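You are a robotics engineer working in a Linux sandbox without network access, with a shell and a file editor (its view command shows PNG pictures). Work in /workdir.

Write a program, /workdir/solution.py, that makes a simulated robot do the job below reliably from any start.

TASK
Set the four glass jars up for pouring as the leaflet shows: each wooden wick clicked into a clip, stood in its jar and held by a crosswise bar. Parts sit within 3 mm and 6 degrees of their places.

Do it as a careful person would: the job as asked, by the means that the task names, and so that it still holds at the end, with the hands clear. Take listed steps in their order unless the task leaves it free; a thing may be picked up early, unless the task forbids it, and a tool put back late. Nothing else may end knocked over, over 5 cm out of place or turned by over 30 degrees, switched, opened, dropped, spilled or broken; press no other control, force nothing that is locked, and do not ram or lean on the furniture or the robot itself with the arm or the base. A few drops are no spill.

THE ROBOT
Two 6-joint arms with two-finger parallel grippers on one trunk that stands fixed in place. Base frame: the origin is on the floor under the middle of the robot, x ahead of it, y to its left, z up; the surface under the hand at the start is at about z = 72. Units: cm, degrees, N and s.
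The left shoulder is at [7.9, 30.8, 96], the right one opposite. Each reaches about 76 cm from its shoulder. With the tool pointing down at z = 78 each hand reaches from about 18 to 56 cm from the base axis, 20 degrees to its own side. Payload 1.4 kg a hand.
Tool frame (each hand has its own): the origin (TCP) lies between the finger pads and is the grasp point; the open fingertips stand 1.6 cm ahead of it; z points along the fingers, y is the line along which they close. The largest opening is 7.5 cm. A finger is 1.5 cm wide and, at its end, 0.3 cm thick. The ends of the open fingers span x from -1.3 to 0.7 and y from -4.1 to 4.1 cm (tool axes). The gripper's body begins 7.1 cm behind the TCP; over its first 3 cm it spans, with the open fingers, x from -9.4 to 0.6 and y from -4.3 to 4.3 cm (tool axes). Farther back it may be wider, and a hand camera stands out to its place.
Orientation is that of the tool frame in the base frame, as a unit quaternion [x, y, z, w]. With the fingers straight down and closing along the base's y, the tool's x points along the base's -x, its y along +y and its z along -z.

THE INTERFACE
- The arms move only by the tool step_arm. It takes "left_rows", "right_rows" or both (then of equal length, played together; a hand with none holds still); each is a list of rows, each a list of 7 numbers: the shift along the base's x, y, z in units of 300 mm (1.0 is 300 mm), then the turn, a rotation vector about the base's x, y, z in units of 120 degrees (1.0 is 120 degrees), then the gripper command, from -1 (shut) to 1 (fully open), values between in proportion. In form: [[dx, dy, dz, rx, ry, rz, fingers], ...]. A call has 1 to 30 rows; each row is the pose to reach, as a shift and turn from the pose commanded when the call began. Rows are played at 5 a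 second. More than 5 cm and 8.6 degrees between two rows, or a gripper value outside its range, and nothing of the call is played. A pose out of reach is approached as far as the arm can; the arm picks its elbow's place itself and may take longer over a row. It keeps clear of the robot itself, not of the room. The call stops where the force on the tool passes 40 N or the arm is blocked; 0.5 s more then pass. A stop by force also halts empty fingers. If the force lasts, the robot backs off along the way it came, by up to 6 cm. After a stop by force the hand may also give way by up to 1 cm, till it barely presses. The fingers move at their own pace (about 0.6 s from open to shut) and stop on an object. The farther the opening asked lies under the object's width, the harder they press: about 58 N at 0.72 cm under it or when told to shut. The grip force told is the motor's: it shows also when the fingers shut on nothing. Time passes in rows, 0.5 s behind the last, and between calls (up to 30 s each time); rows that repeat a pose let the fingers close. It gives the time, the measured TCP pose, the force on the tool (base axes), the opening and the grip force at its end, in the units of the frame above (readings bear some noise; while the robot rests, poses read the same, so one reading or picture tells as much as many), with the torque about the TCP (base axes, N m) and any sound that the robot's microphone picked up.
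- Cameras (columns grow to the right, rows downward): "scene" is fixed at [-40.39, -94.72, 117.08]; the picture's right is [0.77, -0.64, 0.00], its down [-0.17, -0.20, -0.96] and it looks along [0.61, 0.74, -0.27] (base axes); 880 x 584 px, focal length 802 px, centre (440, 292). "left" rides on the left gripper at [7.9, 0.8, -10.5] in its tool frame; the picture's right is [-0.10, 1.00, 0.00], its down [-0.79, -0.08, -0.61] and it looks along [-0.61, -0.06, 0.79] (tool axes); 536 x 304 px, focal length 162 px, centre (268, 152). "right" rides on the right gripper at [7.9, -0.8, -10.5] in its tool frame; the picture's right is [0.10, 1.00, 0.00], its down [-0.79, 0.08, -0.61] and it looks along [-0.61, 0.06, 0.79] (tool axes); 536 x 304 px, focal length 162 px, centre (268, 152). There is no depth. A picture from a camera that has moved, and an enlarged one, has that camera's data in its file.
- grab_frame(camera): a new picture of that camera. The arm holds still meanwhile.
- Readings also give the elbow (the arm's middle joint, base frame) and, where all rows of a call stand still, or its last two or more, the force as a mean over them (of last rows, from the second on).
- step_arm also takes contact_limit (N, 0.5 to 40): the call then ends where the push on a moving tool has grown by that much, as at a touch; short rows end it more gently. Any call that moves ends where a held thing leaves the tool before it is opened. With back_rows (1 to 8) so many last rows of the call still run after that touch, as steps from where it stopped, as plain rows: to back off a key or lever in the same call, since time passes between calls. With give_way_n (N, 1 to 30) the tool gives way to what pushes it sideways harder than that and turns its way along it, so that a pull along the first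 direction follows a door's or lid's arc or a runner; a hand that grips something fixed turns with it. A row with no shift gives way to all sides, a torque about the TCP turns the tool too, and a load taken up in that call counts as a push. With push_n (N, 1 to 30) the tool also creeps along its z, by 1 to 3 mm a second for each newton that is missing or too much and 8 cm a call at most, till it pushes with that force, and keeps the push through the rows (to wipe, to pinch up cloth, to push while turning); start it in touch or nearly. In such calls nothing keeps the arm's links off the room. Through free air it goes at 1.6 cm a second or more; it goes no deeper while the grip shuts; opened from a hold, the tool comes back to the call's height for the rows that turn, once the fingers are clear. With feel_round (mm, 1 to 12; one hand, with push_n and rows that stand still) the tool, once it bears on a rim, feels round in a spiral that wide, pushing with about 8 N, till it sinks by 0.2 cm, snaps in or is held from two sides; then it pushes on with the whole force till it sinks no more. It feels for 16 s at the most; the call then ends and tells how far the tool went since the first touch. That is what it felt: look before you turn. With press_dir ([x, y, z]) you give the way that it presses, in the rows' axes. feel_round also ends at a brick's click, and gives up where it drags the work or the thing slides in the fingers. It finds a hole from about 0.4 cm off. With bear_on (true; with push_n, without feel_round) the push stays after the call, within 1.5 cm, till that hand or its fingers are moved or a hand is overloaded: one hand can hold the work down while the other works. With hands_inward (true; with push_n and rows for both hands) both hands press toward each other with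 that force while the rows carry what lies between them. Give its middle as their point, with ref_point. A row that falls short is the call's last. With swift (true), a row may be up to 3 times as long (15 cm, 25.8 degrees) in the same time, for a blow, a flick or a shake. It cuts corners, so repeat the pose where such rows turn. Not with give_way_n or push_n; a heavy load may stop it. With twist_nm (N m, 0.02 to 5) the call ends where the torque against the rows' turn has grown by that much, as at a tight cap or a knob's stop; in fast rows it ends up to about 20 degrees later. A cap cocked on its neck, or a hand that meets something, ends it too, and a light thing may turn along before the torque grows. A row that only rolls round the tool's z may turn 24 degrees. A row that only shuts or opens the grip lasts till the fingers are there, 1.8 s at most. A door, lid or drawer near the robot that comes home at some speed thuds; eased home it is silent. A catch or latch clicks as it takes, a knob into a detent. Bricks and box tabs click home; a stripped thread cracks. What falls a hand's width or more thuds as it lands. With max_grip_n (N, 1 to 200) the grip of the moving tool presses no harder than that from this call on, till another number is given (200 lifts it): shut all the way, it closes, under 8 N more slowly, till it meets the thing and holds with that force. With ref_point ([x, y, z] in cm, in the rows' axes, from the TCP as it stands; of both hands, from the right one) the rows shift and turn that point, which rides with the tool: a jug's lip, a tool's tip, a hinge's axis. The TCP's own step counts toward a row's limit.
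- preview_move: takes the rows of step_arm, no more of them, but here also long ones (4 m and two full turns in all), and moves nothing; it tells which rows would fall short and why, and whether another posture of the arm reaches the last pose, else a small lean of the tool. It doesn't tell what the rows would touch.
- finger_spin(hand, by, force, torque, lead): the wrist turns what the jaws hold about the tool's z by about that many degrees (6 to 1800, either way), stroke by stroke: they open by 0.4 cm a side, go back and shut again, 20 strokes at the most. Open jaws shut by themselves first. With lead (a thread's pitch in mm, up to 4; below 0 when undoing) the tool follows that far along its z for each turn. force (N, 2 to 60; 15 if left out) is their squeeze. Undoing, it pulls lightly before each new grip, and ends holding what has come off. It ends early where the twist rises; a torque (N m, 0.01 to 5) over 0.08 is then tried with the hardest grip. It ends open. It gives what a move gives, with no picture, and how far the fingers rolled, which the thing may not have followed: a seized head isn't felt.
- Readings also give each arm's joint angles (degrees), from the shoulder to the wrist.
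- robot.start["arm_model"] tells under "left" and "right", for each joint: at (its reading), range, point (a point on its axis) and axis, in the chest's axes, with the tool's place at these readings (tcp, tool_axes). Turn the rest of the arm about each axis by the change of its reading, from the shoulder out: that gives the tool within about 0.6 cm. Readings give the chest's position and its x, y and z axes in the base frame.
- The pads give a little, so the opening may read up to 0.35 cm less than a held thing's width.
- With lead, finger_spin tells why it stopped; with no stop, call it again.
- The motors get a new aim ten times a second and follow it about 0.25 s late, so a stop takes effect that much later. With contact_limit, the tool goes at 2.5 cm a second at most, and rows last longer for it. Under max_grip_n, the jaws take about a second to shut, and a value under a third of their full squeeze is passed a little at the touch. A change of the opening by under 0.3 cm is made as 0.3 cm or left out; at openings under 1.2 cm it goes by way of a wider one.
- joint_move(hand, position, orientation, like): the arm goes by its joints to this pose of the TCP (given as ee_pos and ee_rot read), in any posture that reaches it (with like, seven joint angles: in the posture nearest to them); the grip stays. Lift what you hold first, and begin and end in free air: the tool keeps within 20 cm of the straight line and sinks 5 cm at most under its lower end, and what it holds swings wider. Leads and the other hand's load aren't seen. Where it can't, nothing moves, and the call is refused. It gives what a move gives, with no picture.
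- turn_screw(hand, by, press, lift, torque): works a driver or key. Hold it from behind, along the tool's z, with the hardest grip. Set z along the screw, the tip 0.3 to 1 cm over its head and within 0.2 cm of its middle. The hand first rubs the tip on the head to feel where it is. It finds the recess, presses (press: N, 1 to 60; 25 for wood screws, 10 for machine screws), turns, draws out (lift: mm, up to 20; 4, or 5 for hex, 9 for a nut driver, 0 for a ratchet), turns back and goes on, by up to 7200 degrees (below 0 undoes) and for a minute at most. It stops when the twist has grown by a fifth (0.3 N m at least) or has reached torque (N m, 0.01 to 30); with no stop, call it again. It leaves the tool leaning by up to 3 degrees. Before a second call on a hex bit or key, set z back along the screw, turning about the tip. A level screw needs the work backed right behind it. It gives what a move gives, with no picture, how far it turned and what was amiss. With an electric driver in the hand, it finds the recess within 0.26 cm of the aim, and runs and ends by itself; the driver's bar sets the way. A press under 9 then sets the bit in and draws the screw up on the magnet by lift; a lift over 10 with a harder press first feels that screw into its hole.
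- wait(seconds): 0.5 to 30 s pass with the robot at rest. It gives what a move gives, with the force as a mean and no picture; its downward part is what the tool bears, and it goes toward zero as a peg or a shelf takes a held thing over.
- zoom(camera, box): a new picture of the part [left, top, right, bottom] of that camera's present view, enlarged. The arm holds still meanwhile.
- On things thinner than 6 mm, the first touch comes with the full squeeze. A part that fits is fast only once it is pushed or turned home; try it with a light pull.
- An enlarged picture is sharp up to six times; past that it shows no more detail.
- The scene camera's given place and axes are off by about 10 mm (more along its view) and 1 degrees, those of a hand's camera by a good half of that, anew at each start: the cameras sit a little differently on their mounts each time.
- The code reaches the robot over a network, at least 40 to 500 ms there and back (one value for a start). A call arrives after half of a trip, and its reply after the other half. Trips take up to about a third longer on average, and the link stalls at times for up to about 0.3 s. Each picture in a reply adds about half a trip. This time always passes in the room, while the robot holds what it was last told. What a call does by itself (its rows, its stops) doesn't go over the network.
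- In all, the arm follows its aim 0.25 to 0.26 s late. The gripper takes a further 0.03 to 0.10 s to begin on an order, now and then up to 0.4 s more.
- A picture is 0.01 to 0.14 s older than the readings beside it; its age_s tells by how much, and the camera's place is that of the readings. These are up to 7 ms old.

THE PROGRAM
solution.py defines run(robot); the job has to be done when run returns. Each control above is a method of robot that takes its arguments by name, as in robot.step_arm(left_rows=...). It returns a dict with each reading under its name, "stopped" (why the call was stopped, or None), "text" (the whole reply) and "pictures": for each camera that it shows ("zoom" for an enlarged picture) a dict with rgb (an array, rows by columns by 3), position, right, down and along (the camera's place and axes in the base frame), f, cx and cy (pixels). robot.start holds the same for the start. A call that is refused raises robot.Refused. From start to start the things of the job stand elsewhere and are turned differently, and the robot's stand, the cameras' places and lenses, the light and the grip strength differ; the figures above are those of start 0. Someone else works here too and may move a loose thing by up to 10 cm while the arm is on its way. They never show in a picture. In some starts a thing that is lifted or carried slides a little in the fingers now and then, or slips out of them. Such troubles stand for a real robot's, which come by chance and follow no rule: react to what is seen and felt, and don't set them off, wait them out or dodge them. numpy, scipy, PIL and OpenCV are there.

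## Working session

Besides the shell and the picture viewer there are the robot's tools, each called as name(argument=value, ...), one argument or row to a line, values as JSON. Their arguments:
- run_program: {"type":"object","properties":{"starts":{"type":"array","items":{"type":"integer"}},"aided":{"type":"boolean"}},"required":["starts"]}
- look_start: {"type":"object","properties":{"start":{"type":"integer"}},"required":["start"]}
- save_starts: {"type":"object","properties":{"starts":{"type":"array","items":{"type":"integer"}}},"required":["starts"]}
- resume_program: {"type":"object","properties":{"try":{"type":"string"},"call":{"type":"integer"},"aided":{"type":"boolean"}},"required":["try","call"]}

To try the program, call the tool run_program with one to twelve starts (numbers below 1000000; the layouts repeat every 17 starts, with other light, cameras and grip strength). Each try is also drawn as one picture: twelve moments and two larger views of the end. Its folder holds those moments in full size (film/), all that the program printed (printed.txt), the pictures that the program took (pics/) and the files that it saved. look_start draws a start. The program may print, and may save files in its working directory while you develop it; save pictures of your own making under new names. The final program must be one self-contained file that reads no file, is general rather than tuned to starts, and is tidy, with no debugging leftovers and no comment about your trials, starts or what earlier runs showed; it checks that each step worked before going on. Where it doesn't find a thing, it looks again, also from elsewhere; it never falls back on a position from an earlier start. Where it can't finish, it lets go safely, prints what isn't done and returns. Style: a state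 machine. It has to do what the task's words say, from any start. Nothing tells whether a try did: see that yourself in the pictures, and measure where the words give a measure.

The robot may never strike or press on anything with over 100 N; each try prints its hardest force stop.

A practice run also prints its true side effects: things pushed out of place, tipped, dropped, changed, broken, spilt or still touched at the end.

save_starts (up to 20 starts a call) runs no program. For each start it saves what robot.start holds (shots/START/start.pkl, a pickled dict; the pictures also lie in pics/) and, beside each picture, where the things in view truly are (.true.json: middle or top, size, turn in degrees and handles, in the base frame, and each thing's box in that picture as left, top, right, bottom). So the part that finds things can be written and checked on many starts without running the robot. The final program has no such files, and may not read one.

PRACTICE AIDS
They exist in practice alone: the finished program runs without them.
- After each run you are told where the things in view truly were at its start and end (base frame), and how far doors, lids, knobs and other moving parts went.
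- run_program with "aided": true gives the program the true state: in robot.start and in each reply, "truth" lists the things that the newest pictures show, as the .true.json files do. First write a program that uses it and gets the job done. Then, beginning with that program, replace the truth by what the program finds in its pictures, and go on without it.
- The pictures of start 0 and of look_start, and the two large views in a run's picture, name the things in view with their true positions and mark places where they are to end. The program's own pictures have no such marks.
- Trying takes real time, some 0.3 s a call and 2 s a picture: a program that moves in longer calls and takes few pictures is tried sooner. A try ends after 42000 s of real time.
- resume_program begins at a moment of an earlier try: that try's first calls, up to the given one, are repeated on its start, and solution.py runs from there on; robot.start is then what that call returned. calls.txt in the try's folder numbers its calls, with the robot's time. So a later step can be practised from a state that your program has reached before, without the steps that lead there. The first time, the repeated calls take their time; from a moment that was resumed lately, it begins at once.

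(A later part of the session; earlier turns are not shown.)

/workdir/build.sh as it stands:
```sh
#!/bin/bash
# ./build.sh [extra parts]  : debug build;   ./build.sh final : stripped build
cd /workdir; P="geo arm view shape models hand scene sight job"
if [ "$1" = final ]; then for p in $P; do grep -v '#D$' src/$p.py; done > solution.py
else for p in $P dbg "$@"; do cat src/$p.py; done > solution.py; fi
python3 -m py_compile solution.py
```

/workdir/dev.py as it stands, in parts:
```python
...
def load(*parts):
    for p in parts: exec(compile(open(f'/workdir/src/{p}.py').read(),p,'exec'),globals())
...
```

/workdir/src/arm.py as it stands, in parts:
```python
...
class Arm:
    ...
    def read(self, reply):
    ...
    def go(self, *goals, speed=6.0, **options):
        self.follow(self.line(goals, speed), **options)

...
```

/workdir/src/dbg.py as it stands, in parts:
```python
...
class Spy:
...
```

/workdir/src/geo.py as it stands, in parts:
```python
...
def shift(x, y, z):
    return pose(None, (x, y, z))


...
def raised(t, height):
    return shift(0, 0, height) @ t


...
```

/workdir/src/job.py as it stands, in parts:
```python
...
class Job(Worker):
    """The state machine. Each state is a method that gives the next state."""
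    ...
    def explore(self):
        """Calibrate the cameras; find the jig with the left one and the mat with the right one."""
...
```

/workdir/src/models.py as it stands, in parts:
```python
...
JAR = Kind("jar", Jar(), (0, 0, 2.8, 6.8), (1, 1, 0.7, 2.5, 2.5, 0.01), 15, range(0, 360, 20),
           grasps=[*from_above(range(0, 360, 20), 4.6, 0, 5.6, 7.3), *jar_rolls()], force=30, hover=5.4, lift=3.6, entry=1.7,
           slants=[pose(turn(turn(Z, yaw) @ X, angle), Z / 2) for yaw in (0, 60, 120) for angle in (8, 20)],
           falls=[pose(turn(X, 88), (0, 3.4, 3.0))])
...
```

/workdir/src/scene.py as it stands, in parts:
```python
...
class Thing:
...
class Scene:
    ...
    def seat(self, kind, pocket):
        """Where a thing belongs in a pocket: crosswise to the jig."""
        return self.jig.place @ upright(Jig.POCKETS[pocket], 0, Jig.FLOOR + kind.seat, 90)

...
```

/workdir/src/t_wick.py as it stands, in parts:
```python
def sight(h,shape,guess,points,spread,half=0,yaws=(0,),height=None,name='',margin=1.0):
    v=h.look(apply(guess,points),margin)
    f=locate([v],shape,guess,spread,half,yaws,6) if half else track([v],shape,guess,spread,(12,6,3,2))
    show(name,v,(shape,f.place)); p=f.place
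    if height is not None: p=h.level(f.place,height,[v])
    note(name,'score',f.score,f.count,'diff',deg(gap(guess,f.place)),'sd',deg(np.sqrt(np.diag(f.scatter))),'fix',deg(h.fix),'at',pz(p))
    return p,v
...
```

```bash
cd /workdir; cat src/t_tie.py; ls runs | tail -20; sleep 60; cat /tmp/l1.txt | cut -c1-200
```

```text
def run(robot):
    robot=Spy(robot); j=Job(robot); j.sight.scan=lambda *a:None; j.explore()
    T=robot.start['truth']; T=T['things'] if isinstance(T,dict) else T
    for t in T:
        if any(k in t['name'] for k in ('jig','wooden')): note('truth',t['name'],t['centre'],t['yaw'])
024_start45
025_start0
026_start43
027_start38
028_start37
028_start38
028_start40
028_start43
029_start36
029_start38
029_start40
029_start42
029_start43
029_start7
030_start46
030_start47
030_start48
030_start49
030_start50
030_start54
0 10s Lj20:0.0>0.0 Lj20:0.0>0.0 Lj12:0.4>0.1 Lj20:0.1>0.0 
     Rw20:0.0c1.5~0.1(-13,8,-30) Lc20:0.0>0.0 Rw20:0.0c1.7~0.1(-13,8,-30) Lc20:0.0>0.0 Rw35:0.8c2.9>0.6 Rw20:0.0c2.1>0.1 
     Lb20:0.0>0.0 Lb28:1.2>0.0 Rb3:0.8~0.1(-15,8,0) Lb20:0.0>0.0 Rb12:1.2>0.2
1 10s Lj28:0.3>0.0 Lj20:0.0>0.0 Lj20:0.0>0.0 Lj20:0.0>0.0 
     Rw28:0.3c1.8~0.3(-19,22,30) Lc20:0.0>0.0 Rw28:0.2c2.0~0.3(-19,22,30) Lc20:0.0>0.0 Rw35:0.7c2.6>0.3 Rw28:0.2c2.8>0.0 
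     Lb28:0.3>0.0 Rb12:0.2~0.4(-19,29,-90) Lb20:0.0>0.0 Rb28:0.8>0.8 Rb0:0.0ROLL q[-26.  53. 108.  12.  30.   9.]~0.2(-15,-6,-30) Rb20:0.1>0.1
2 8s Lj20:0.0>0.1 Lj12:0.1>0.0 Lj20:0.0>0.0 Lj20:0.0>0.1 
     Rw20:0.0c1.4~0.4(-19,17,-90) Lc20:0.0>0.0 Rw35:0.7c1.8>0.7 Rw28:0.2c1.8>0.0 Rw20:0.0c2.9>0.0 
     Lb35:1.0>1.0 Rb12:0.2~0.4(-19,26,-90) Lb20:0.0>0.0 Rb20:1.2>0.2 Rb12:0.5>0.1
3 11s Lj20:0.1>0.0 Lj20:0.0>0.0 Lj12:0.4>0.1 Lj3:1.0>0.1 
     Rw20:0.0c1.7~0.9(-6,8,-30) Lc20:0.2>0.6 Rw12:0.1c1.7~0.5(-6,8,-30) Lc20:0.2>0.2 Rw20:0.0c2.5>0.2 Rw12:0.1c3.2>0.1 
     Lb3:0.7>0.0 Lb6:2.6>0.0 Rb6:1.8~0.3(-15,5,60) Lb12:0.2>0.0 Rb15:3.3~0.1(-15,5,-90) Lb20:0.0>0.0
4 10s Lj20:0.0>0.0 Lj12:0.1>0.0 Lj20:0.0>0.0 Lj20:0.0>0.0 
     Rw20:0.0c1.6~0.4(-19,19,60) Lc20:0.0>0.0 Rw20:0.0c1.8~0.4(-19,19,60) Lc20:0.0>0.0 Rw28:0.2c2.1>0.5 Rw20:0.0c2.4>0.0 
     Lb20:0.1>0.0 Rb12:0.3~0.4(-19,26,-90) Lb20:0.0>0.0 Rb20:0.5>1.1 Rb12:0.5>0.0
5 7s Lj20:0.0>0.0 Lj20:0.0>0.0 Lj20:0.0>0.0 Lj28:0.4>0.0 
     Lw28:0.4c1.2>0.0 Lw35:1.1c1.8>0.1 Rw28:0.3c2.5~0.1(-6,7,0) Lc20:0.0>0.0 Rw20:0.0c3.2~0.3(-6,2,0) Lc28:0.3>0.0 
     Lb20:0.0>0.0 Lb20:0.0>0.0 Lb20:0.0>0.0 Lb28:0.5>0.0
6 10s Lj20:0.0>0.0 Lj20:0.0>0.0 Lj12:0.1>0.0 Lj20:0.3>0.7 
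     Lw35:1.0c1.4>2.3 Rw28:0.3c1.8~0.4(-19,14,60) Lc20:0.0>0.1 Rw20:0.1c2.1~0.3(-6,7,0) Lc28:0.3>0.0 Rw20:0.0c3.1~0.4(-6,7,0) Lc28:0.3>0.1 
     Lb12:0.1>0.2 Lb20:0.0>0.1 Lb28:0.4>0.0 Lb35:0.9>0.1
7 10s Lj28:0.2>0.0 Lj20:0.1>0.0 Lj20:0.0>0.0 Lj20:0.0>0.0 
     Rw20:0.1c1.3~0.3(-19,16,30) Lc20:0.0>0.0 Rw20:0.0c1.5~0.3(-19,16,30) Lc20:0.0>0.0 Rw35:0.7c1.9>1.3 Rw28:0.2c3.0>0.1 
     Lb20:0.0>0.0 Lb35:2.4>0.0 Rb3:0.6~0.3(-15,8,0) Lb28:0.2>0.0 Rb20:2.2>0.3
8 10s Lj20:0.0>0.0 Lj20:0.1>0.0 Lj20:0.0>0.0 Lj20:0.0>0.0 
     Rw20:0.1c1.3~0.3(-19,16,30) Lc20:0.0>0.0 Rw20:0.0c1.9~0.3(-19,16,30) Lc20:0.0>0.0 Rw35:0.7c2.2>1.5 Rw28:0.2c4.2>0.2 
     Lb20:0.1>0.0 Lb35:2.3>0.2 Rb12:0.2~0.3(-15,8,0) Lb28:0.2>0.0 Rb20:0.9>0.7
9 9s Lj20:0.0>0.0 Lj12:0.2>0.0 Lj12:0.1>0.1 Lj12:0.1>0.0 
     Lw35:0.9c1.5>1.3 Rw20:0.0c1.5~0.3(-6,8,-30) Lc20:0.1>0.1 Rw20:0.0c1.9~0.2(-6,8,-30) Lc20:0.1>0.0 Rw12:0.1c2.8>0.5 
     Lb12:0.1>0.0 Lb12:1.0>0.0 Lb28:1.6>0.4 Lb35:1.1>0.2
10 13s Lj28:0.2>0.0 Lj20:0.1>0.0 Lj20:0.0>0.0 Lj20:0.0>0.0 
     Rw20:0.0c1.4~0.3(-19,22,30) Lc20:0.0>0.0 Rw20:0.0c1.6~0.3(-19,22,30) Lc20:0.0>0.0 Rw28:0.2c2.2>0.4 TIDY4.3/2.1 Rw20:0.0c2.1>0.0 
     Lb20:1.1>0.0 Rb12:0.2~0.4(-19,28,-90) Lb20:0.0>0.0 Rb29:0.0>1.3 Rb12:0.3>0.2
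11 10s Lj20:0.0>0.0 Lj12:0.2>0.0 Lj12:0.1>0.0 Lj12:0.1>0.1 
     Rw20:0.0c1.3~0.3(-6,8,0) Lc20:0.0>0.3 Rw20:0.0c1.7~0.1(-6,8,0) Lc20:0.0>0.1 Rw35:0.8c2.6>0.7 Rw20:0.0c1.9>0.4 
     Lb12:0.1>0.0 Lb20:0.1>0.1 Lb20:3.3>0.0 Rb12:1.8>1.4
12 8s Lj12:0.1>0.0 Lj12:0.1>0.1 Lj12:0.1>0.0 Lj20:0.1>0.0 
     Lw20:0.0c1.5>0.0 Lw28:0.3c1.8>0.5 Lw35:1.1c2.0>1.8 Rw20:0.0c2.4~0.1(-16,8,60) Lc12:0.1>0.0 
     Lb20:0.0>0.0 Lb12:0.1>0.0 Lb12:1.4>0.0 Lb28:1.3>1.1
13 13s Lj20:0.0>0.2 Lj20:0.0>0.0 Lj20:0.0>0.0 Lj20:0.0>0.0 
     Rw28:0.2c1.4~0.3(-19,22,30) Lc20:0.0>0.0 Rw20:0.2c1.6~0.3(-19,22,30) Lc20:0.0>0.0 Rw35:0.7c1.8>0.6 Rw20:0.1c2.1>0.1 
     Rb20:0.0~0.3(-18,34,60) Lb20:0.0>0.0 Rb12:0.1~0.4(-19,31,-90) Lb20:0.0>0.0 Rb35:0.7>0.2 Rb12:0.1>0.1
14 12s Lj20:0.0>0.1 Lj20:0.0>0.0 Lj20:0.0>0.0 Lj20:0.0>0.0 
     Rw28:0.3c1.3~0.3(-19,34,60) Lc20:0.0>0.0 Rw28:0.2c1.9~0.3(-19,34,60) Lc20:0.0>0.0 Rw35:0.7c2.5>0.6 Rw28:0.2c2.6>0.0 
     Rb12:0.1~0.6(-19,31,90) Lb20:0.0>0.0 Rb20:0.0~0.4(-19,34,-90) Lb20:0.0>0.0 Rb28:0.8>1.0 Rb20:0.2>0.0
15 14s Lj20:0.0>0.0 Lj20:0.0>0.0 Lj20:0.0>0.0 Lj28:0.3>0.0 
     Rw28:0.3c1.6~0.3(-19,14,30) Lc20:0.0>0.0 Rw28:0.2c1.8~0.3(-19,14,30) Lc20:0.0>0.0 Rw28:0.7c1.8~0.3(-19,14,30) Lc20:0.0>0.0 Rw35:1.0c3.1~0.6(-19,16,30) Lc28:0.2>0.0 
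     Lb20:0.0>0.0 Lb35:1.0>0.0 Rb20:0.0~0.1(-15,8,0) Lb20:0.1>0.0 Rb35:1.0>1.4
16 9s Lj20:0.0>0.0 Lj28:0.2>0.0 Lj20:0.0>0.0 Lj35:0.7>0.0 
     Rw28:0.3c1.7~0.4(-19,23,60) Lc20:0.0>0.0 Rw28:0.6c1.9~0.4(-19,23,60) Lc20:0.0>0.0 Rw35:0.9c2.7~0.3(-19,25,60) Lc20:0.0>0.0 Rw35:3.1c3.1~0.3(-19,25,60) Lc20:0.0>0.0 
     Lb20:0.0>0.0 Lb28:0.3>0.0 Lb35:1.2>0.0 Rb35:0.8>1.9
```

```bash
cd /workdir && grep -n "RESULT\|TROUBLE\|chosen\|scan\|== search" runs/030_start47/dbg.txt | head -40 | cut -c1-150; grep -n "RESULT\|TROUBLE\|chosen\|scan\|== search" runs/024_start43/dbg.txt | head -30 | cut -c1-150; sed -n 140,147p runs/024_start43/calls.txt | cut -c1-150; sed -n 208,216p runs/030_start47/calls.txt | cut -c1-150; cat runs/026_start43/printed.txt | tail -5
```

```text
23:[9 c19] scan bar 0.8 [ 43.43 -27.5   72.8   -0.06   0.01  -0.68]
24:[9 c19] scan bar 0.79 [ 43.5  -22.1   72.8    0.02  -0.    -0.79]
25:[9 c19] scan bar 0.78 [ 47.01 -34.37  72.26   5.44   1.14 102.48]
26:[9 c19] scan bar 0.73 [ 43.59 -16.71  72.8    0.04  -0.01  -0.78]
35:[10 c19] scan clip 0.71 [ 51.93 -16.8   72.8    0.08  -0.03  -0.55]
36:[10 c19] scan clip 0.7 [ 51.85 -22.23  72.8    0.05  -0.01  -0.48]
37:[10 c19] scan clip 0.69 [ 51.76 -27.64  72.8   -0.     0.01  -1.17]
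38:[10 c19] scan clip 0.67 [ 51.68 -33.03  72.8   -0.02  -0.01  -0.15]
40:[11 c19] == search 13.4
47:[17 c27] scan jar 0.81 [57.26 34.15 72.21 -0.08 -0.69  0.  ]
48:[17 c27] scan jar 0.81 [57.4  43.42 72.22  0.12 -0.9  -0.  ]
49:[17 c27] scan jar 0.79 [48.1  43.55 72.16  0.07 -0.45 -0.  ]
50:[17 c27] scan jar 0.74 [47.96 34.27 72.3  -0.46 -1.16  0.  ]
53:[18 c27] chosen 3 left jar 1.79 [47.96 34.27 72.3  -0.46 -1.16  0.  ] lean 28.0
97:[32 c59] RESULT jar 3 [ 0.02 -0.   -0.04] 0.61 0 True
99:[32 c59] == search 80.0
104:[38 c66] scan jar 0.82 [48.07 43.59 72.21  0.14 -0.29 -0.  ]
105:[38 c66] scan jar 0.82 [57.38 43.47 72.22  0.23 -0.59 -0.  ]
106:[38 c66] scan jar 0.8 [57.24 34.19 72.21  0.03 -0.52 -0.  ]
109:[39 c66] chosen 2 left jar 1.32 [57.24 34.19 72.21  0.03 -0.52 -0.  ] lean 20.0
144:[51 c91] RESULT jar 2 [-0.06  0.01 -0.05] 0.49 0 True
146:[51 c91] == search 126.5
151:[57 c98] scan jar 0.82 [47.92 43.71 72.6   0.54  0.2   0.  ]
152:[57 c98] scan jar 0.81 [57.22 43.61 72.52  0.57 -0.13 -0.  ]
155:[58 c98] chosen 1 left jar 1.33 [47.92 43.71 72.6   0.54  0.2   0.  ] lean 20.0
202:[69 c132] TROUBLE the left hand does not come to its place
235:[78 c155] TROUBLE the jar does not go down to its place
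265:[89 c176] TROUBLE a jar is not where it was
269:[89 c179] == search 260.9
275:[96 c187] scan jar 0.6 [49.82  3.44 72.32 -0.43 -1.24  0.01]
276:[96 c187] scan jar 0.57 [48.82 -5.73 70.95 -0.61  0.11 -0.  ]
277:[96 c187] scan jar 0.61 [35.59 11.99 74.63 38.3  42.62 48.06]
280:[97 c187] chosen 1 left jar 1.49 [57.22 43.61 72.52  0.57 -0.13 -0.  ] lean 20.0
316:[109 c213] RESULT jar 1 [-0.08  0.05 -0.03] 1.24 0 True
318:[109 c213] == search 315.7
325:[116 c220] chosen 0 left jar 9.6 [35.59 11.99 74.63 38.3  42.62 48.06] lean 89.0
342:[120 c232] TROUBLE the left arm stopped in row 8 (left hand): the held thing left the tool; the commanded pose is now the measured one
346:[120 c235] == search 350.9
351:[126 c242] scan jar 0.6 [50.48  3.29 71.41  0.87  0.18  0.  ]
352:[126 c242] scan jar 0.58 [37.36 10.87 74.73 37.28 43.5  49.41]
19:[9 c18] scan bar 0.83 [35.17 -5.81 72.46 10.99 -1.53  1.15]
20:[9 c18] scan bar 0.78 [ 31.45 -12.49  72.8    0.03  -0.     6.  ]
21:[9 c18] scan bar 0.75 [ 35.4  -17.07  72.8    0.03   0.03   1.74]
22:[9 c18] scan bar 0.64 [ 29.04 -26.53  72.     0.03   0.03  98.09]
34:[10 c18] scan clip 0.75 [43.38 -5.99 72.8   0.1   0.02  1.57]
35:[10 c18] scan clip 0.73 [ 44.77 -12.47  72.8    0.01  -0.   133.71]
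36:[10 c18] scan clip 0.7 [ 43.38 -16.76  73.55   0.48   2.01   1.45]
37:[10 c18] scan clip 0.67 [ 37.63 -28.45  72.    -0.03   0.   170.12]
39:[11 c18] == search 8.8
46:[17 c26] scan jar 0.79 [35.76 54.1  72.17  0.4  -0.92 -0.  ]
47:[17 c26] scan jar 0.77 [45.29 45.09 72.21 -0.02 -0.81  0.  ]
48:[17 c26] scan jar 0.77 [45.04 54.37 72.21  0.19 -1.02 -0.  ]
49:[17 c26] scan jar 0.75 [36.04 44.81 72.12 -0.1  -0.73  0.  ]
52:[18 c26] chosen 3 left jar 1.63 [45.29 45.09 72.21 -0.02 -0.81  0.  ] lean 20.0
96:[31 c59] RESULT jar 3 [-0.07 -0.04  0.04] 0.53 0 True
98:[31 c59] == search 70.1
103:[37 c66] scan jar 0.81 [35.7  54.13 72.26  0.38 -0.6  -0.  ]
104:[37 c66] scan jar 0.78 [44.99 54.42 72.28  0.33 -1.02 -0.  ]
105:[37 c66] scan jar 0.74 [35.98 44.85 72.29  0.01 -1.07  0.  ]
108:[38 c66] chosen 2 left jar 1.53 [35.98 44.85 72.29  0.01 -1.07  0.  ] lean 12.0
141:[49 c89] RESULT jar 2 [-0.01 -0.01 -0.06] 0.46 0 True
143:[49 c89] == search 107.1
148:[55 c96] scan jar 0.81 [35.61 54.18 72.43  0.48 -0.14 -0.  ]
149:[55 c96] scan jar 0.78 [44.9  54.48 72.41  0.52 -0.6  -0.  ]
152:[56 c96] chosen 1 left jar 1.42 [35.61 54.18 72.43  0.48 -0.14 -0.  ] lean 12.0
190:[68 c124] RESULT jar 1 [-0.09  0.02 -0.1 ] 0.54 0 True
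192:[68 c124] == search 152.4
197:[74 c131] scan jar 0.76 [44.79 54.58 72.63  0.82  0.2   0.  ]
200:[75 c131] chosen 0 left jar 1.11 [44.79 54.58 72.63  0.82  0.2   0.  ] lean 12.0
218:[79 c141] TROUBLE the left arm stopped: stopped in row 9 (left hand): the held thing left the tool; the commanded pose is now the measured one
140 171.1 s zoom
141 174.4 s step_arm
142 175.5 s step_arm
143 177.2 s step_arm
144 179.2 s step_arm
145 181.3 s step_arm
146 181.4 s zoom
147 181.9 s zoom
208 309.7 s zoom
209 311.0 s step_arm
210 313.1 s step_arm
211 315.7 s step_arm
212 316.0 s zoom
213 316.6 s zoom
214 319.8 s step_arm
215 320.1 s zoom
216 320.8 s zoom
```

```bash
cd /workdir && cat > src/t_lie.py <<'EOF'


def run(robot):
    start = dict(robot.start)
    if 'arm_model' not in start:
        start['arm_model'] = pickle.load(open('/workdir/shots/0/start.pkl', 'rb'))['arm_model']
    start['pictures'] = {s: robot.grab_frame(camera=s)['pictures'][s] for s in ('left', 'right')}
    robot = Spy(robot); robot.start = start
    j = Job(robot); j.STEPS = j.STEPS[:4]
    for h in j.hands:
        h.adrift = True
        h.go(raised(h.place, 8), opening=7.5)
    jars = [Thing(JAR, shift(0, 200, 0), k, True) for k in (3, 2, 1)]
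    j.scene.things += jars
    j.sight.scan, scan = (lambda *a: None), j.sight.scan
    j.explore(); j.sight.scan = scan
    for t in jars: t.place = j.scene.seat(JAR, t.pocket)
    j.explore = j.choose; j.reviewed = True
    j.run()
EOF
python3 - <<'EOF'
import pickle
m=pickle.load(open('/workdir/shots/0/start.pkl','rb'))['arm_model']
s=open('/workdir/src/t_lie.py').read()
s=s.replace("pickle.load(open('/workdir/shots/0/start.pkl', 'rb'))['arm_model']",repr(m))
open('/workdir/src/t_lie.py','w').write(s)
m2=pickle.load(open('/workdir/shots/13/start.pkl','rb'))['arm_model']
print(m['left']); print(m2['left'])
EOF
./build.sh t_lie && echo ok
```

```text
{'at': [-22.23, 24.95, 0.0, 82.1, 72.03, 90.83, -21.27], 'range': [[-148.0, 173.0], [-88.0, 118.0], [0.0, 0.0], [2.0, 175.0], [-88.0, 88.0], [2.0, 178.0], [-118.0, 118.0]], 'point': [[6.0, 30.0, -4.09], [7.85, 30.75, 0.0], [7.85, 30.75, 0.0], [18.16, 34.97, 23.94], [41.47, 44.49, 22.49], [45.24, 46.04, 15.16], [41.61, 44.61, 11.56]], 'axis': [[0.0, 0.0, -1.0], [-0.3783, 0.9257, 0.0], [0.0, 0.0, 0.0], [-0.3783, 0.9257, 0.0], [-0.3783, 0.9257, 0.0], [0.9255, 0.3783, 0.0162], [-0.0095, -0.0195, 0.9998]], 'slides': [False, False, False, False, False, False, False], 'tcp': [37.34, 44.79, -1.58], 'tool_axes': [[-0.9998, -0.0168, -0.0098], [-0.017, 0.9997, 0.0194], [0.0095, 0.0195, -0.9998]]}
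{'at': [-19.07, 25.41, 0.0, 80.93, 72.64, 90.79, -18.11], 'range': [[-148.0, 173.0], [-88.0, 118.0], [0.0, 0.0], [2.0, 175.0], [-88.0, 88.0], [2.0, 178.0], [-118.0, 118.0]], 'point': [[6.0, 30.0, -4.09], [7.89, 30.65, 0.0], [7.89, 30.65, 0.0], [18.6, 34.35, 23.85], [42.41, 42.58, 22.71], [46.27, 43.92, 15.38], [42.58, 42.7, 11.78]], 'axis': [[0.0, 0.0, -1.0], [-0.3267, 0.9451, 0.0], [0.0, 0.0, 0.0], [-0.3267, 0.9451, 0.0], [-0.3267, 0.9451, 0.0], [0.945, 0.3266, 0.0178], [-0.0123, -0.0189, 0.9997]], 'slides': [False, False, False, False, False, False, False], 'tcp': [38.34, 42.87, -1.37], 'tool_axes': [[-0.9998, -0.0167, -0.0126], [-0.0169, 0.9997, 0.0187], [0.0123, 0.0189, -0.9997]]}
ok
```

resume_program(
  try="030_start47",
  call=211,
)

```text
start 47: the program ran to its end; ended at 569 s after 136 calls; force stops 0; side effects: none; picture: runs/031_start47/film.png
truly, at the start (base frame, cm): pouring jig middle [49.6, 7.6, 73.4], turned -104.0 degrees; glass jar middle [46.9, 43.6, 75.8], turned -90.0 degrees; wick clip middle [51.6, -16.6, 73.4], turned 0.0 degrees; centring bar middle [43.3, -16.6, 73.6], turned 0.0 degrees; glass jar middle [46.9, 34.4, 75.8], turned -90.0 degrees; wick clip middle [51.6, -22.0, 73.4], turned 0.0 degrees; centring bar middle [43.3, -22.0, 73.6], turned 0.0 degrees; glass jar middle [56.1, 34.4, 75.8], turned -90.0 degrees; wick clip middle [51.6, -27.4, 73.4], turned 0.0 degrees; centring bar middle [43.3, -27.4, 73.6], turned 0.0 degrees; glass jar middle [56.1, 43.6, 75.8], turned -90.0 degrees; wick clip middle [51.6, -32.8, 73.4], turned 0.0 degrees; centring bar middle [46.9, -34.3, 73.2], turned -76.0 degrees; wooden wick middle [57.6, -16.5, 77.5], turned 0.0 degrees; wooden wick middle [57.6,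 -22.1, 77.5], turned 0.0 degrees; wooden wick middle [57.6, -27.3, 77.5], turned 0.0 degrees
truly, at the end (base frame, cm): pouring jig middle [50.2, 7.1, 73.4], turned -107.0 degrees; glass jar middle [53.8, 18.8, 76.4], turned -127.0 degrees; wick clip middle [51.6, -16.6, 73.4], turned 0.0 degrees; centring bar middle [43.3, -16.6, 73.6], turned 0.0 degrees; glass jar middle [46.6, -4.6, 76.4], turned -88.0 degrees; wick clip middle [51.6, -22.0, 73.4], turned 0.0 degrees; centring bar middle [43.3, -22.0, 73.6], turned 0.0 degrees; glass jar middle [49.0, 3.2, 76.4], turned -107.0 degrees; wick clip middle [51.6, -27.4, 73.4], turned 0.0 degrees; centring bar middle [43.3, -27.4, 73.6], turned 0.0 degrees; glass jar middle [51.4, 11.1, 76.4], turned -126.0 degrees; wick clip middle [51.6, -32.8, 73.4], turned 0.0 degrees; centring bar middle [46.9, -34.3, 73.2], turned -76.0 degrees; wooden wick middle [57.6, -16.5, 77.5], turned 0.0 degrees; wooden wick middle [57.6, -22.1, 77.5], turned 0.0 degrees; wooden wick middle [57.6, -27.3, 77.5], turned 0.0 degrees
the left arm stopped in row 7 (left hand): the held thing left the tool; the commanded pose is now the measured one
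all four jars are set up
```

```bash
cd /workdir
grep -n "RESULT\|TROUBLE\|chosen\|scan\|== \|load\|grasp error\|relaying\|seating\|discover" runs/031_start47/dbg.txt | cut -c1-190
```

```text
5:[1 c9] discover jig 0.61 300 [  52.74    7.13   72.49   -1.13   -4.16 -107.06] [0.36 0.47 0.51 0.61]
6:[2 c10] discover close 0.62 [  52.55    7.32   72.8    -0.29   -4.57 -106.33]
9:[3 c15] discover mat 0.7 210 [ 55.84 -25.36  70.3   -1.6    3.56   3.3 ] [0.38 0.53 0.54 0.7 ]
19:[5 c19] == choose 341.5
20:[5 c19] == search 341.5
27:[12 c27] == resume 348.6
28:[12 c27] == choose 348.6
29:[12 c27] == search 348.6
34:[19 c34] == resume 357.3
35:[19 c34] == choose 357.3
36:[19 c34] == search 357.3
41:[25 c41] scan jar 0.58 [35.67 11.89 74.81 39.16 41.83 46.89]
42:[26 c41] == resume 367.8
43:[26 c41] == choose 367.8
44:[26 c41] chosen 0 left jar 9.78 [35.67 11.89 74.81 39.16 41.83 46.89] lean 90.0
45:[26 c41] == fetch 367.8
54:[29 c47] grasp error [ 0.12  0.14  0.15 -0.   -0.44  0.23]
56:[29 c49] == deliver 397.2
57:[30 c50] load jar 0.64 133 [ 0.04  0.01 -0.02  0.3   0.33 -0.2 ] in hand [-0.03  0.04  0.15  0.01  0.77  0.2 ] width 5.47
58:[30 c50] seating inf
59:[30 c50] relaying 1.16
60:[30 c50] == set_down 397.2
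63:[30 c51] TROUBLE the left arm stopped in row 7 (left hand): the held thing left the tool; the commanded pose is now the measured one
64:[30 c51] == recover 403.4
66:[30 c54] == resume 409.4
67:[30 c54] == search 409.4
72:[36 c61] scan jar 0.61 [51.94 10.96 72.52  0.15 -1.4  -0.  ]
73:[36 c61] scan jar 0.63 [38.69 12.6  74.83 42.99 37.87 41.38]
74:[37 c61] == resume 412.8
75:[37 c61] == choose 412.8
76:[37 c61] chosen 0 left jar 10.42 [38.69 12.6  74.83 42.99 37.87 41.38] lean 105.0
77:[37 c61] == fetch 412.8
86:[40 c67] grasp error [ 0.03  0.1  -0.    0.1   0.17  0.12]
88:[40 c69] == deliver 438.0
89:[41 c70] load jar 0.66 128 [-0.01  0.03  0.1   0.85  0.74  0.04] in hand [-0.05  0.01 -0.08 -0.01  0.95 -0.04] width 5.47
90:[41 c70] seating inf
91:[41 c70] relaying 1.2
92:[41 c70] == set_down 438.0
96:[43 c73] load jar 0.67 127 [-0.   -0.04 -0.06 -0.11 -0.    0.01] in hand [-0.07  0.   -0.01 -0.01  0.84 -0.05] width 5.47
100:[43 c79] == choose 457.0
101:[43 c79] chosen 0 right jar 3.82 [39.26 23.01 74.71 57.29 -0.43 -0.43] lean 48.0
102:[43 c79] == fetch 457.0
116:[46 c89] grasp error [-0.15  0.17  0.3   0.66 -1.01  0.25]
118:[46 c91] == deliver 486.6
119:[47 c92] load jar 0.69 86 [ 0.   -0.05 -0.03  0.24 -0.    0.21] in hand [ 0.41 -0.    0.12 -0.14  0.43 -0.16] width 5.47
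120:[47 c92] seating inf
121:[47 c92] relaying 1.18
122:[47 c92] == set_down 486.6
126:[49 c95] load jar 0.76 87 [-0.02  0.01  0.01  0.08  0.24  0.  ] in hand [ 0.4  -0.    0.09 -0.17  0.18 -0.2 ] width 5.47
130:[49 c101] == choose 507.9
131:[49 c101] chosen 0 left jar 0.77 [39.16  7.7  71.96  0.82  1.79 60.13] lean 20.0
132:[49 c101] == fetch 507.9
143:[52 c109] grasp error [ 0.02 -0.07  0.02 -0.47 -0.03  0.17]
145:[52 c111] == deliver 532.3
146:[53 c112] load jar 0.78 93 [ 0.02  0.01 -0.    0.03 -0.17 -0.  ] in hand [ 0.11  0.02 -0.02 -0.15  0.36  0.06] width 5.54
147:[53 c112] seating 0.03
148:[53 c112] == install 532.3
152:[55 c115] load jar 0.76 94 [ 0.    0.   -0.02 -0.05  0.1   0.  ] in hand [ 0.11  0.02 -0.   -0.15  0.47  0.06] width 5.54
168:[60 c128] load jar 0.8 37 [-0.03 -0.03  0.02 -0.25 -0.05 -0.  ] in hand [ 0.14  0.01 -0.03  0.08  0.52 -0.03] width 5.54
171:[60 c131] == inspect 564.0
174:[62 c133] RESULT jar 0 [ 0.01 -0.04  0.02] 0.28 0 True
175:[62 c133] == choose 564.0
176:[62 c133] == finish 564.0
```

View /workdir/runs/031_start47/film.png

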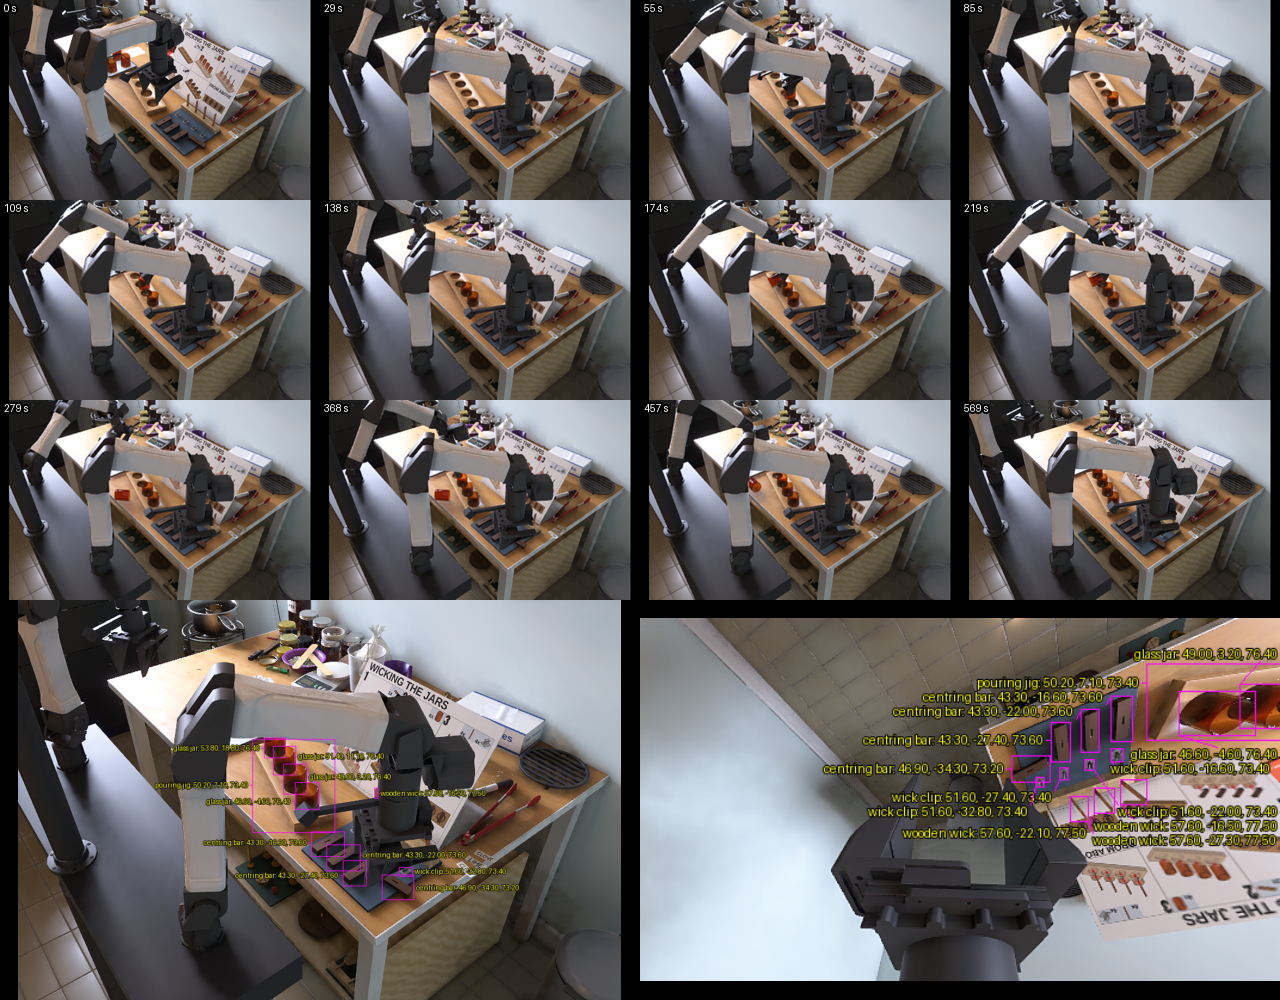

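resume_program(
  try="024_start43",
  call=144,
)

```text
start 43: the program ran to its end; ended at 379 s after 127 calls; force stops 0; side effects: none; picture: runs/032_start43/film.png
truly, at the start (base frame, cm): pouring jig middle [39.9, 16.9, 73.4], turned -98.0 degrees; glass jar middle [36.9, 53.6, 75.8], turned -90.0 degrees; wick clip middle [43.0, -6.4, 73.4], turned 0.0 degrees; centring bar middle [34.7, -6.4, 73.6], turned 0.0 degrees; glass jar middle [36.9, 44.4, 75.8], turned -90.0 degrees; wick clip middle [44.2, -12.9, 73.4], turned -48.0 degrees; centring bar middle [31.0, -12.5, 73.2], turned 4.0 degrees; glass jar middle [46.1, 44.4, 75.8], turned -90.0 degrees; wick clip middle [43.0, -17.2, 73.4], turned 0.0 degrees; centring bar middle [34.7, -17.2, 73.6], turned 0.0 degrees; glass jar middle [46.1, 53.6, 75.8], turned -90.0 degrees; wick clip middle [36.6, -28.6, 72.6], turned -12.0 degrees; centring bar middle [28.1, -26.4, 72.8], turned -84.0 degrees; wooden wick middle [49.0, -6.3, 77.5], turned 0.0 degrees; wooden wick middle [49.0, -11.9, 77.5], turned 0.0 degrees; wooden wick middle [49.0, -17.1, 77.5], turned 0.0 degrees
truly, at the end (base frame, cm): pouring jig middle [39.9, 16.9, 73.4], turned -98.0 degrees; glass jar middle [40.5, 21.0, 76.4], turned -157.0 degrees; wick clip middle [43.0, -6.4, 73.4], turned 0.0 degrees; centring bar middle [34.9, -6.9, 73.6], turned 0.0 degrees; glass jar middle [39.3, 12.8, 76.4], turned -76.0 degrees; wick clip middle [44.2, -12.9, 73.4], turned -48.0 degrees; centring bar middle [31.0, -12.5, 73.2], turned 4.0 degrees; glass jar middle [38.1, 4.7, 76.4], turned -137.0 degrees; wick clip middle [43.0, -17.2, 73.4], turned 0.0 degrees; centring bar middle [34.7, -17.2, 73.6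], turned 0.0 degrees; glass jar middle [41.6, 29.0, 76.4], turned 164.0 degrees; wick clip middle [36.6, -28.6, 72.6], turned -12.0 degrees; centring bar middle [28.1, -26.4, 72.8], turned -84.0 degrees; wooden wick middle [49.0, -6.3, 77.5], turned 0.0 degrees; wooden wick middle [49.0, -11.9, 77.5], turned 0.0 degrees; wooden wick middle [49.0, -17.1, 77.5], turned 0.0 degrees
the left arm fell short of its aim
the jig is not seen where it was
the jar does not come down on the table
all four jars are set up
```

```bash
cd /workdir && grep -n "RESULT\|TROUBLE\|chosen\|scan\|== \|load\|grasp error\|relaying\|seating\|discover\|REPLY\|landed\|travel\|anchor" runs/032_start43/dbg.txt | cut -c1-230 | sed -n 8,120p
```

```text
20:[5 c19] == search 199.3
21:[5 c19] travel right [ 27. -42.  98.   0.   0. -30.] height 94.02 q [-28.  -0. 104.  73.  91.   1.]
23:[5 c20] travel left [36.01 46.63 96.15  0.   -9.95  0.  ] height 96.15 q [-28.  12.  95.  61.  83. -27.]
25:[6 c22] anchor left jig 0.63 356 [-0.39 -0.81 -0.1   0.11  0.38  0.22] fix [ 0.05  0.43  0.3   3.17  1.82 -0.46]
27:[12 c27] == resume 205.5
28:[12 c27] == choose 205.5
29:[12 c27] == search 205.5
30:[12 c27] travel left [40.24 47.28 93.73  0.    0.    0.  ] height 93.73 q [-25.  32.  73.  72.  88. -25.]
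32:[13 c29] anchor left jig 0.63 335 [ 0.18  0.03  0.29  0.03 -0.12 -0.17] fix [-0.33 -0.38  0.21  3.44  2.13 -0.29]
34:[18 c34] scan jar 0.66 [43.57 46.74 75.56 56.8  -3.16 -3.16]
35:[19 c34] == resume 212.6
36:[19 c34] == choose 212.6
37:[19 c34] chosen 0 left jar 3.86 [43.57 46.74 75.56 56.8  -3.16 -3.16] lean 48.0
38:[19 c34] == fetch 212.6
39:[19 c34] travel left [43.36 42.94 81.19 32.93 -1.99 86.98] height 81.19 q [-12.  29. 111.  26. 122.  72.]
47:[22 c40] grasp error [-0.13 -0.1   0.16 -0.14 -0.09 -0.28]
49:[22 c42] == deliver 233.9
50:[23 c43] load jar 0.63 80 [ 0.01  0.02 -0.01 -0.13 -0.01 -0.16] in hand [-0.02 -0.01  0.2   0.11 -0.01  0.12] width 5.47
51:[23 c43] seating inf
52:[23 c43] relaying 0.45
53:[23 c43] == set_down 233.9
54:[23 c43] travel left [  34.15   -7.19   80.35   21.59  -36.71 -149.21] height 88.21 q [ 71.  64.  68.  57. 135. -73.]
56:[24 c46] anchor left mat 0.65 191 [ 1.25  1.1  -0.19  0.46 -0.29  0.15] fix [-0.15 -0.35  0.49  3.32  2.1  -0.46]
57:[25 c47] load jar 0.63 82 [ 0.01  0.02  0.02  0.15  0.01 -0.  ] in hand [ 0.01 -0.02  0.2   0.2   0.05  0.22] width 5.47
59:[25 c52] REPLY step_arm None ["left hand out of reach, approached as far as the arm can: row 3 (row 3: the arm would meet the robot's body; short by 1.0 cm and 2.0 degrees)"] ['left hand out of reach, approached as far as the a
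60:[25 c52] TROUBLE the left arm fell short of its aim
61:[25 c52] == recover 257.8
63:[25 c56] == resume 264.0
64:[25 c56] == choose 264.0
65:[25 c56] chosen 0 left jar 2.6 [ 34.84  -6.75  74.48   2.81  -2.94 119.55] lean 12.0
66:[25 c56] == fetch 264.0
67:[25 c56] travel left [  34.33   -7.24   84.46   -8.95   -0.73 -100.92] height 84.46 q [ 56.  44.  74.  50.  83. -45.]
70:[26 c58] == resume 268.1
71:[26 c58] == search 268.1
72:[26 c58] travel left [27. 42. 98.  0.  0. 30.] height 83.12 q [-31.  -3. 101.  78.  88.  -1.]
74:[26 c59] travel right [36.29 -8.62 90.26  0.    0.    0.  ] height 90.26 q [33. 29. 85. 63. 91. 31.]
76:[27 c61] anchor right mat 0.71 240 [ 0.04 -0.03 -0.08 -0.44 -0.04  0.1 ] fix [ 0.04 -0.38  0.02  2.73 -1.39  1.31]
78:[32 c66] scan jar 0.72 [34.86 -6.78 74.32 -0.08  0.09  0.  ]
79:[32 c66] scan jar 0.57 [38.52  5.44 72.53  1.34 -1.97 -0.02]
80:[33 c66] == resume 278.9
81:[33 c66] == choose 278.9
82:[33 c66] chosen 0 left jar 2.6 [34.86 -6.78 74.32 -0.08  0.09  0.  ] lean 12.0
83:[33 c66] == fetch 278.9
84:[33 c66] travel right [ 27. -42.  98.   0.   0. -30.] height 90.36 q [-28.  -0. 104.  73.  91.   0.]
86:[33 c67] travel left [ 34.88  -6.77  84.32 -11.81   2.15 -99.98] height 84.32 q [ 53.  43.  70.  55.  79. -46.]
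94:[36 c74] grasp error [ 0.04  0.17 -0.04 -0.62  0.28  0.16]
96:[36 c76] == deliver 304.7
97:[37 c77] load jar 0.68 88 [ 0.01  0.    0.01  0.06 -0.23 -0.01] in hand [-0.12  0.01 -0.02 -0.21  0.75  0.05] width 5.52
98:[37 c77] seating 0.05
99:[37 c77] == install 304.7
100:[37 c77] travel left [ 41.34  29.48  81.88   6.59 -10.79  32.4 ] height 87.4 q [  0.  18. 116.  32.  94.  32.]
102:[38 c80] anchor left jig 0.29 148 [-0.38 -1.19  0.3  -0.92  1.91 -0.8 ] fix [ 1.09  0.76 -2.4   3.18  2.55 -0.15]
103:[38 c80] TROUBLE the jig is not seen where it was
104:[38 c80] == recover 313.6
106:[39 c83] load jar 0.72 88 [ 0.03  0.   -0.01  0.19 -0.77 -0.  ] in hand [-0.14  0.   -0.01  0.04  0.   -0.01] width 5.52
107:[39 c83] == relocate 317.6
108:[39 c83] travel left [39.01 12.77 94.7   0.    0.    0.  ] height 85.7 q [25. 27. 73. 77. 87. 26.]
110:[40 c85] anchor left jig 0.69 356 [ 0.43  1.02 -0.   -0.38  0.87 -0.61] fix [ 0.    0.    0.    3.18  2.55 -0.15]
111:[40 c85] == resume 321.1
112:[40 c85] == deliver 321.1
113:[41 c86] load jar 0.79 88 [ 0.01  0.   -0.01  0.13 -0.1  -0.03] in hand [-0.15  0.01 -0.   -0.09 -0.09  0.02] width 5.52
114:[41 c86] seating inf
115:[41 c86] relaying 8.01
116:[41 c86] == set_down 321.1
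117:[41 c86] travel left [ 37.01  -7.09  80.97 -10.22  -5.94 -59.37] height 82.47 q [51. 51. 70. 44. 86. -8.]
119:[42 c88] anchor left mat 0.63 171 [ 0.22  0.6  -0.4   0.3  -0.53  0.22] fix [ 0.43  1.02 -0.    3.81  1.81 -0.75]
120:[43 c89] load jar 0.56 88 [-0.01  0.02  0.02 -0.05 -0.09 -0.  ] in hand [-0.13  0.   -0.03 -0.15 -0.18  0.03] width 5.52
122:[44 c91] anchor left mat 0.62 184 [ 0.01  0.04  0.04 -0.04 -0.05 -0.04] fix [ 0.65  1.62 -0.41  3.71  2.44 -0.68]
127:[45 c95] anchor left mat 0.62 179 [-0.13 -0.08 -0.12  0.08 -0.01 -0.13] fix [ 0.66  1.66 -0.37  3.65  2.45 -0.71]
129:[46 c97] anchor left mat 0.62 180 [ 0.14  0.02  0.27 -0.08 -0.14  0.11] fix [ 0.53  1.58 -0.49  3.71  2.47 -0.86]
130:[47 c98] load jar 0.57 88 [-0.05  0.05  0.02  0.65  0.74  0.  ] in hand [-0.07 -0.01 -0.06  0.15  0.75 -0.03] width 5.52
131:[47 c98] landed [ 0.25 -0.41  1.63 -0.2  -0.08 -0.06] [-3.9  4.3  7.9]
132:[47 c98] TROUBLE the jar does not come down on the table
133:[47 c98] == recover 340.3
135:[48 c101] load jar 0.61 88 [ 0.   -0.   -0.01  0.15  0.13  0.  ] in hand [-0.07 -0.01 -0.06  0.18  0.95 -0.04] width 5.52
136:[48 c101] == resume 344.7
137:[48 c101] == deliver 344.7
138:[49 c102] load jar 0.59 88 [-0.   -0.    0.   -0.   -0.03 -0.  ] in hand [-0.07 -0.01 -0.06  0.15  0.93 -0.03] width 5.52
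139:[49 c102] seating 0.05
140:[49 c102] == install 344.7
141:[49 c102] travel left [ 41.38  29.5   81.86   6.99 -10.74  32.32] height 87.86 q [  2.  21. 117.  28.  95.  34.]
143:[50 c104] anchor left jig 0.65 142 [-1.14 -1.26  0.14 -0.59  0.03  0.03] fix [ 0.67  1.6  -0.22  3.56  2.56 -0.76]
144:[51 c105] load jar 0.74 88 [-0.05 -0.02 -0.02  0.31  0.27 -0.01] in hand [-0.01 -0.   -0.05 -0.25  0.99  0.06] width 5.47
146:[52 c107] anchor left jig 0.65 123 [-0.01 -0.03  0.05  0.3   0.33  0.09] fix [-0.47  0.34 -0.08  3.58  1.99 -0.62]
152:[53 c112] anchor left jig 0.68 132 [-0.02  0.12 -0.18 -0.71 -0.72 -0.01] fix [-0.48  0.31 -0.03  3.91  2.3  -0.61]
156:[54 c115] anchor left jig 0.67 128 [ 0.02  0.02  0.02  0.01 -0.01  0.03] fix [-0.5   0.42 -0.22  3.2   1.61 -0.43]
160:[55 c118] anchor left jig 0.67 117 [-0.02 -0.03  0.06 -0.07 -0.25 -0.08] fix [-0.48  0.45 -0.2   3.19  1.63 -0.4 ]
161:[56 c119] load jar 0.69 34 [-0.01 -0.    0.01 -0.05 -0.34  0.01] in hand [-0.    0.   -0.06 -0.03  0.73  0.01] width 5.47
164:[56 c122] == inspect 375.3
165:[57 c123] anchor left jig 0.67 184 [ 0.07 -0.01  0.05  0.32  0.73  0.14] fix [-0.5   0.42 -0.14  2.94  1.55 -0.46]
167:[58 c124] RESULT jar 0 [-0.02  0.    0.03] 0.65 0 True
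168:[58 c124] == choose 375.3
169:[58 c124] == finish 375.3
170:[58 c124] travel left [27. 42. 98.  0.  0. 30.] height 83.46 q [-30.  -0. 104.  72.  88.   1.]
```

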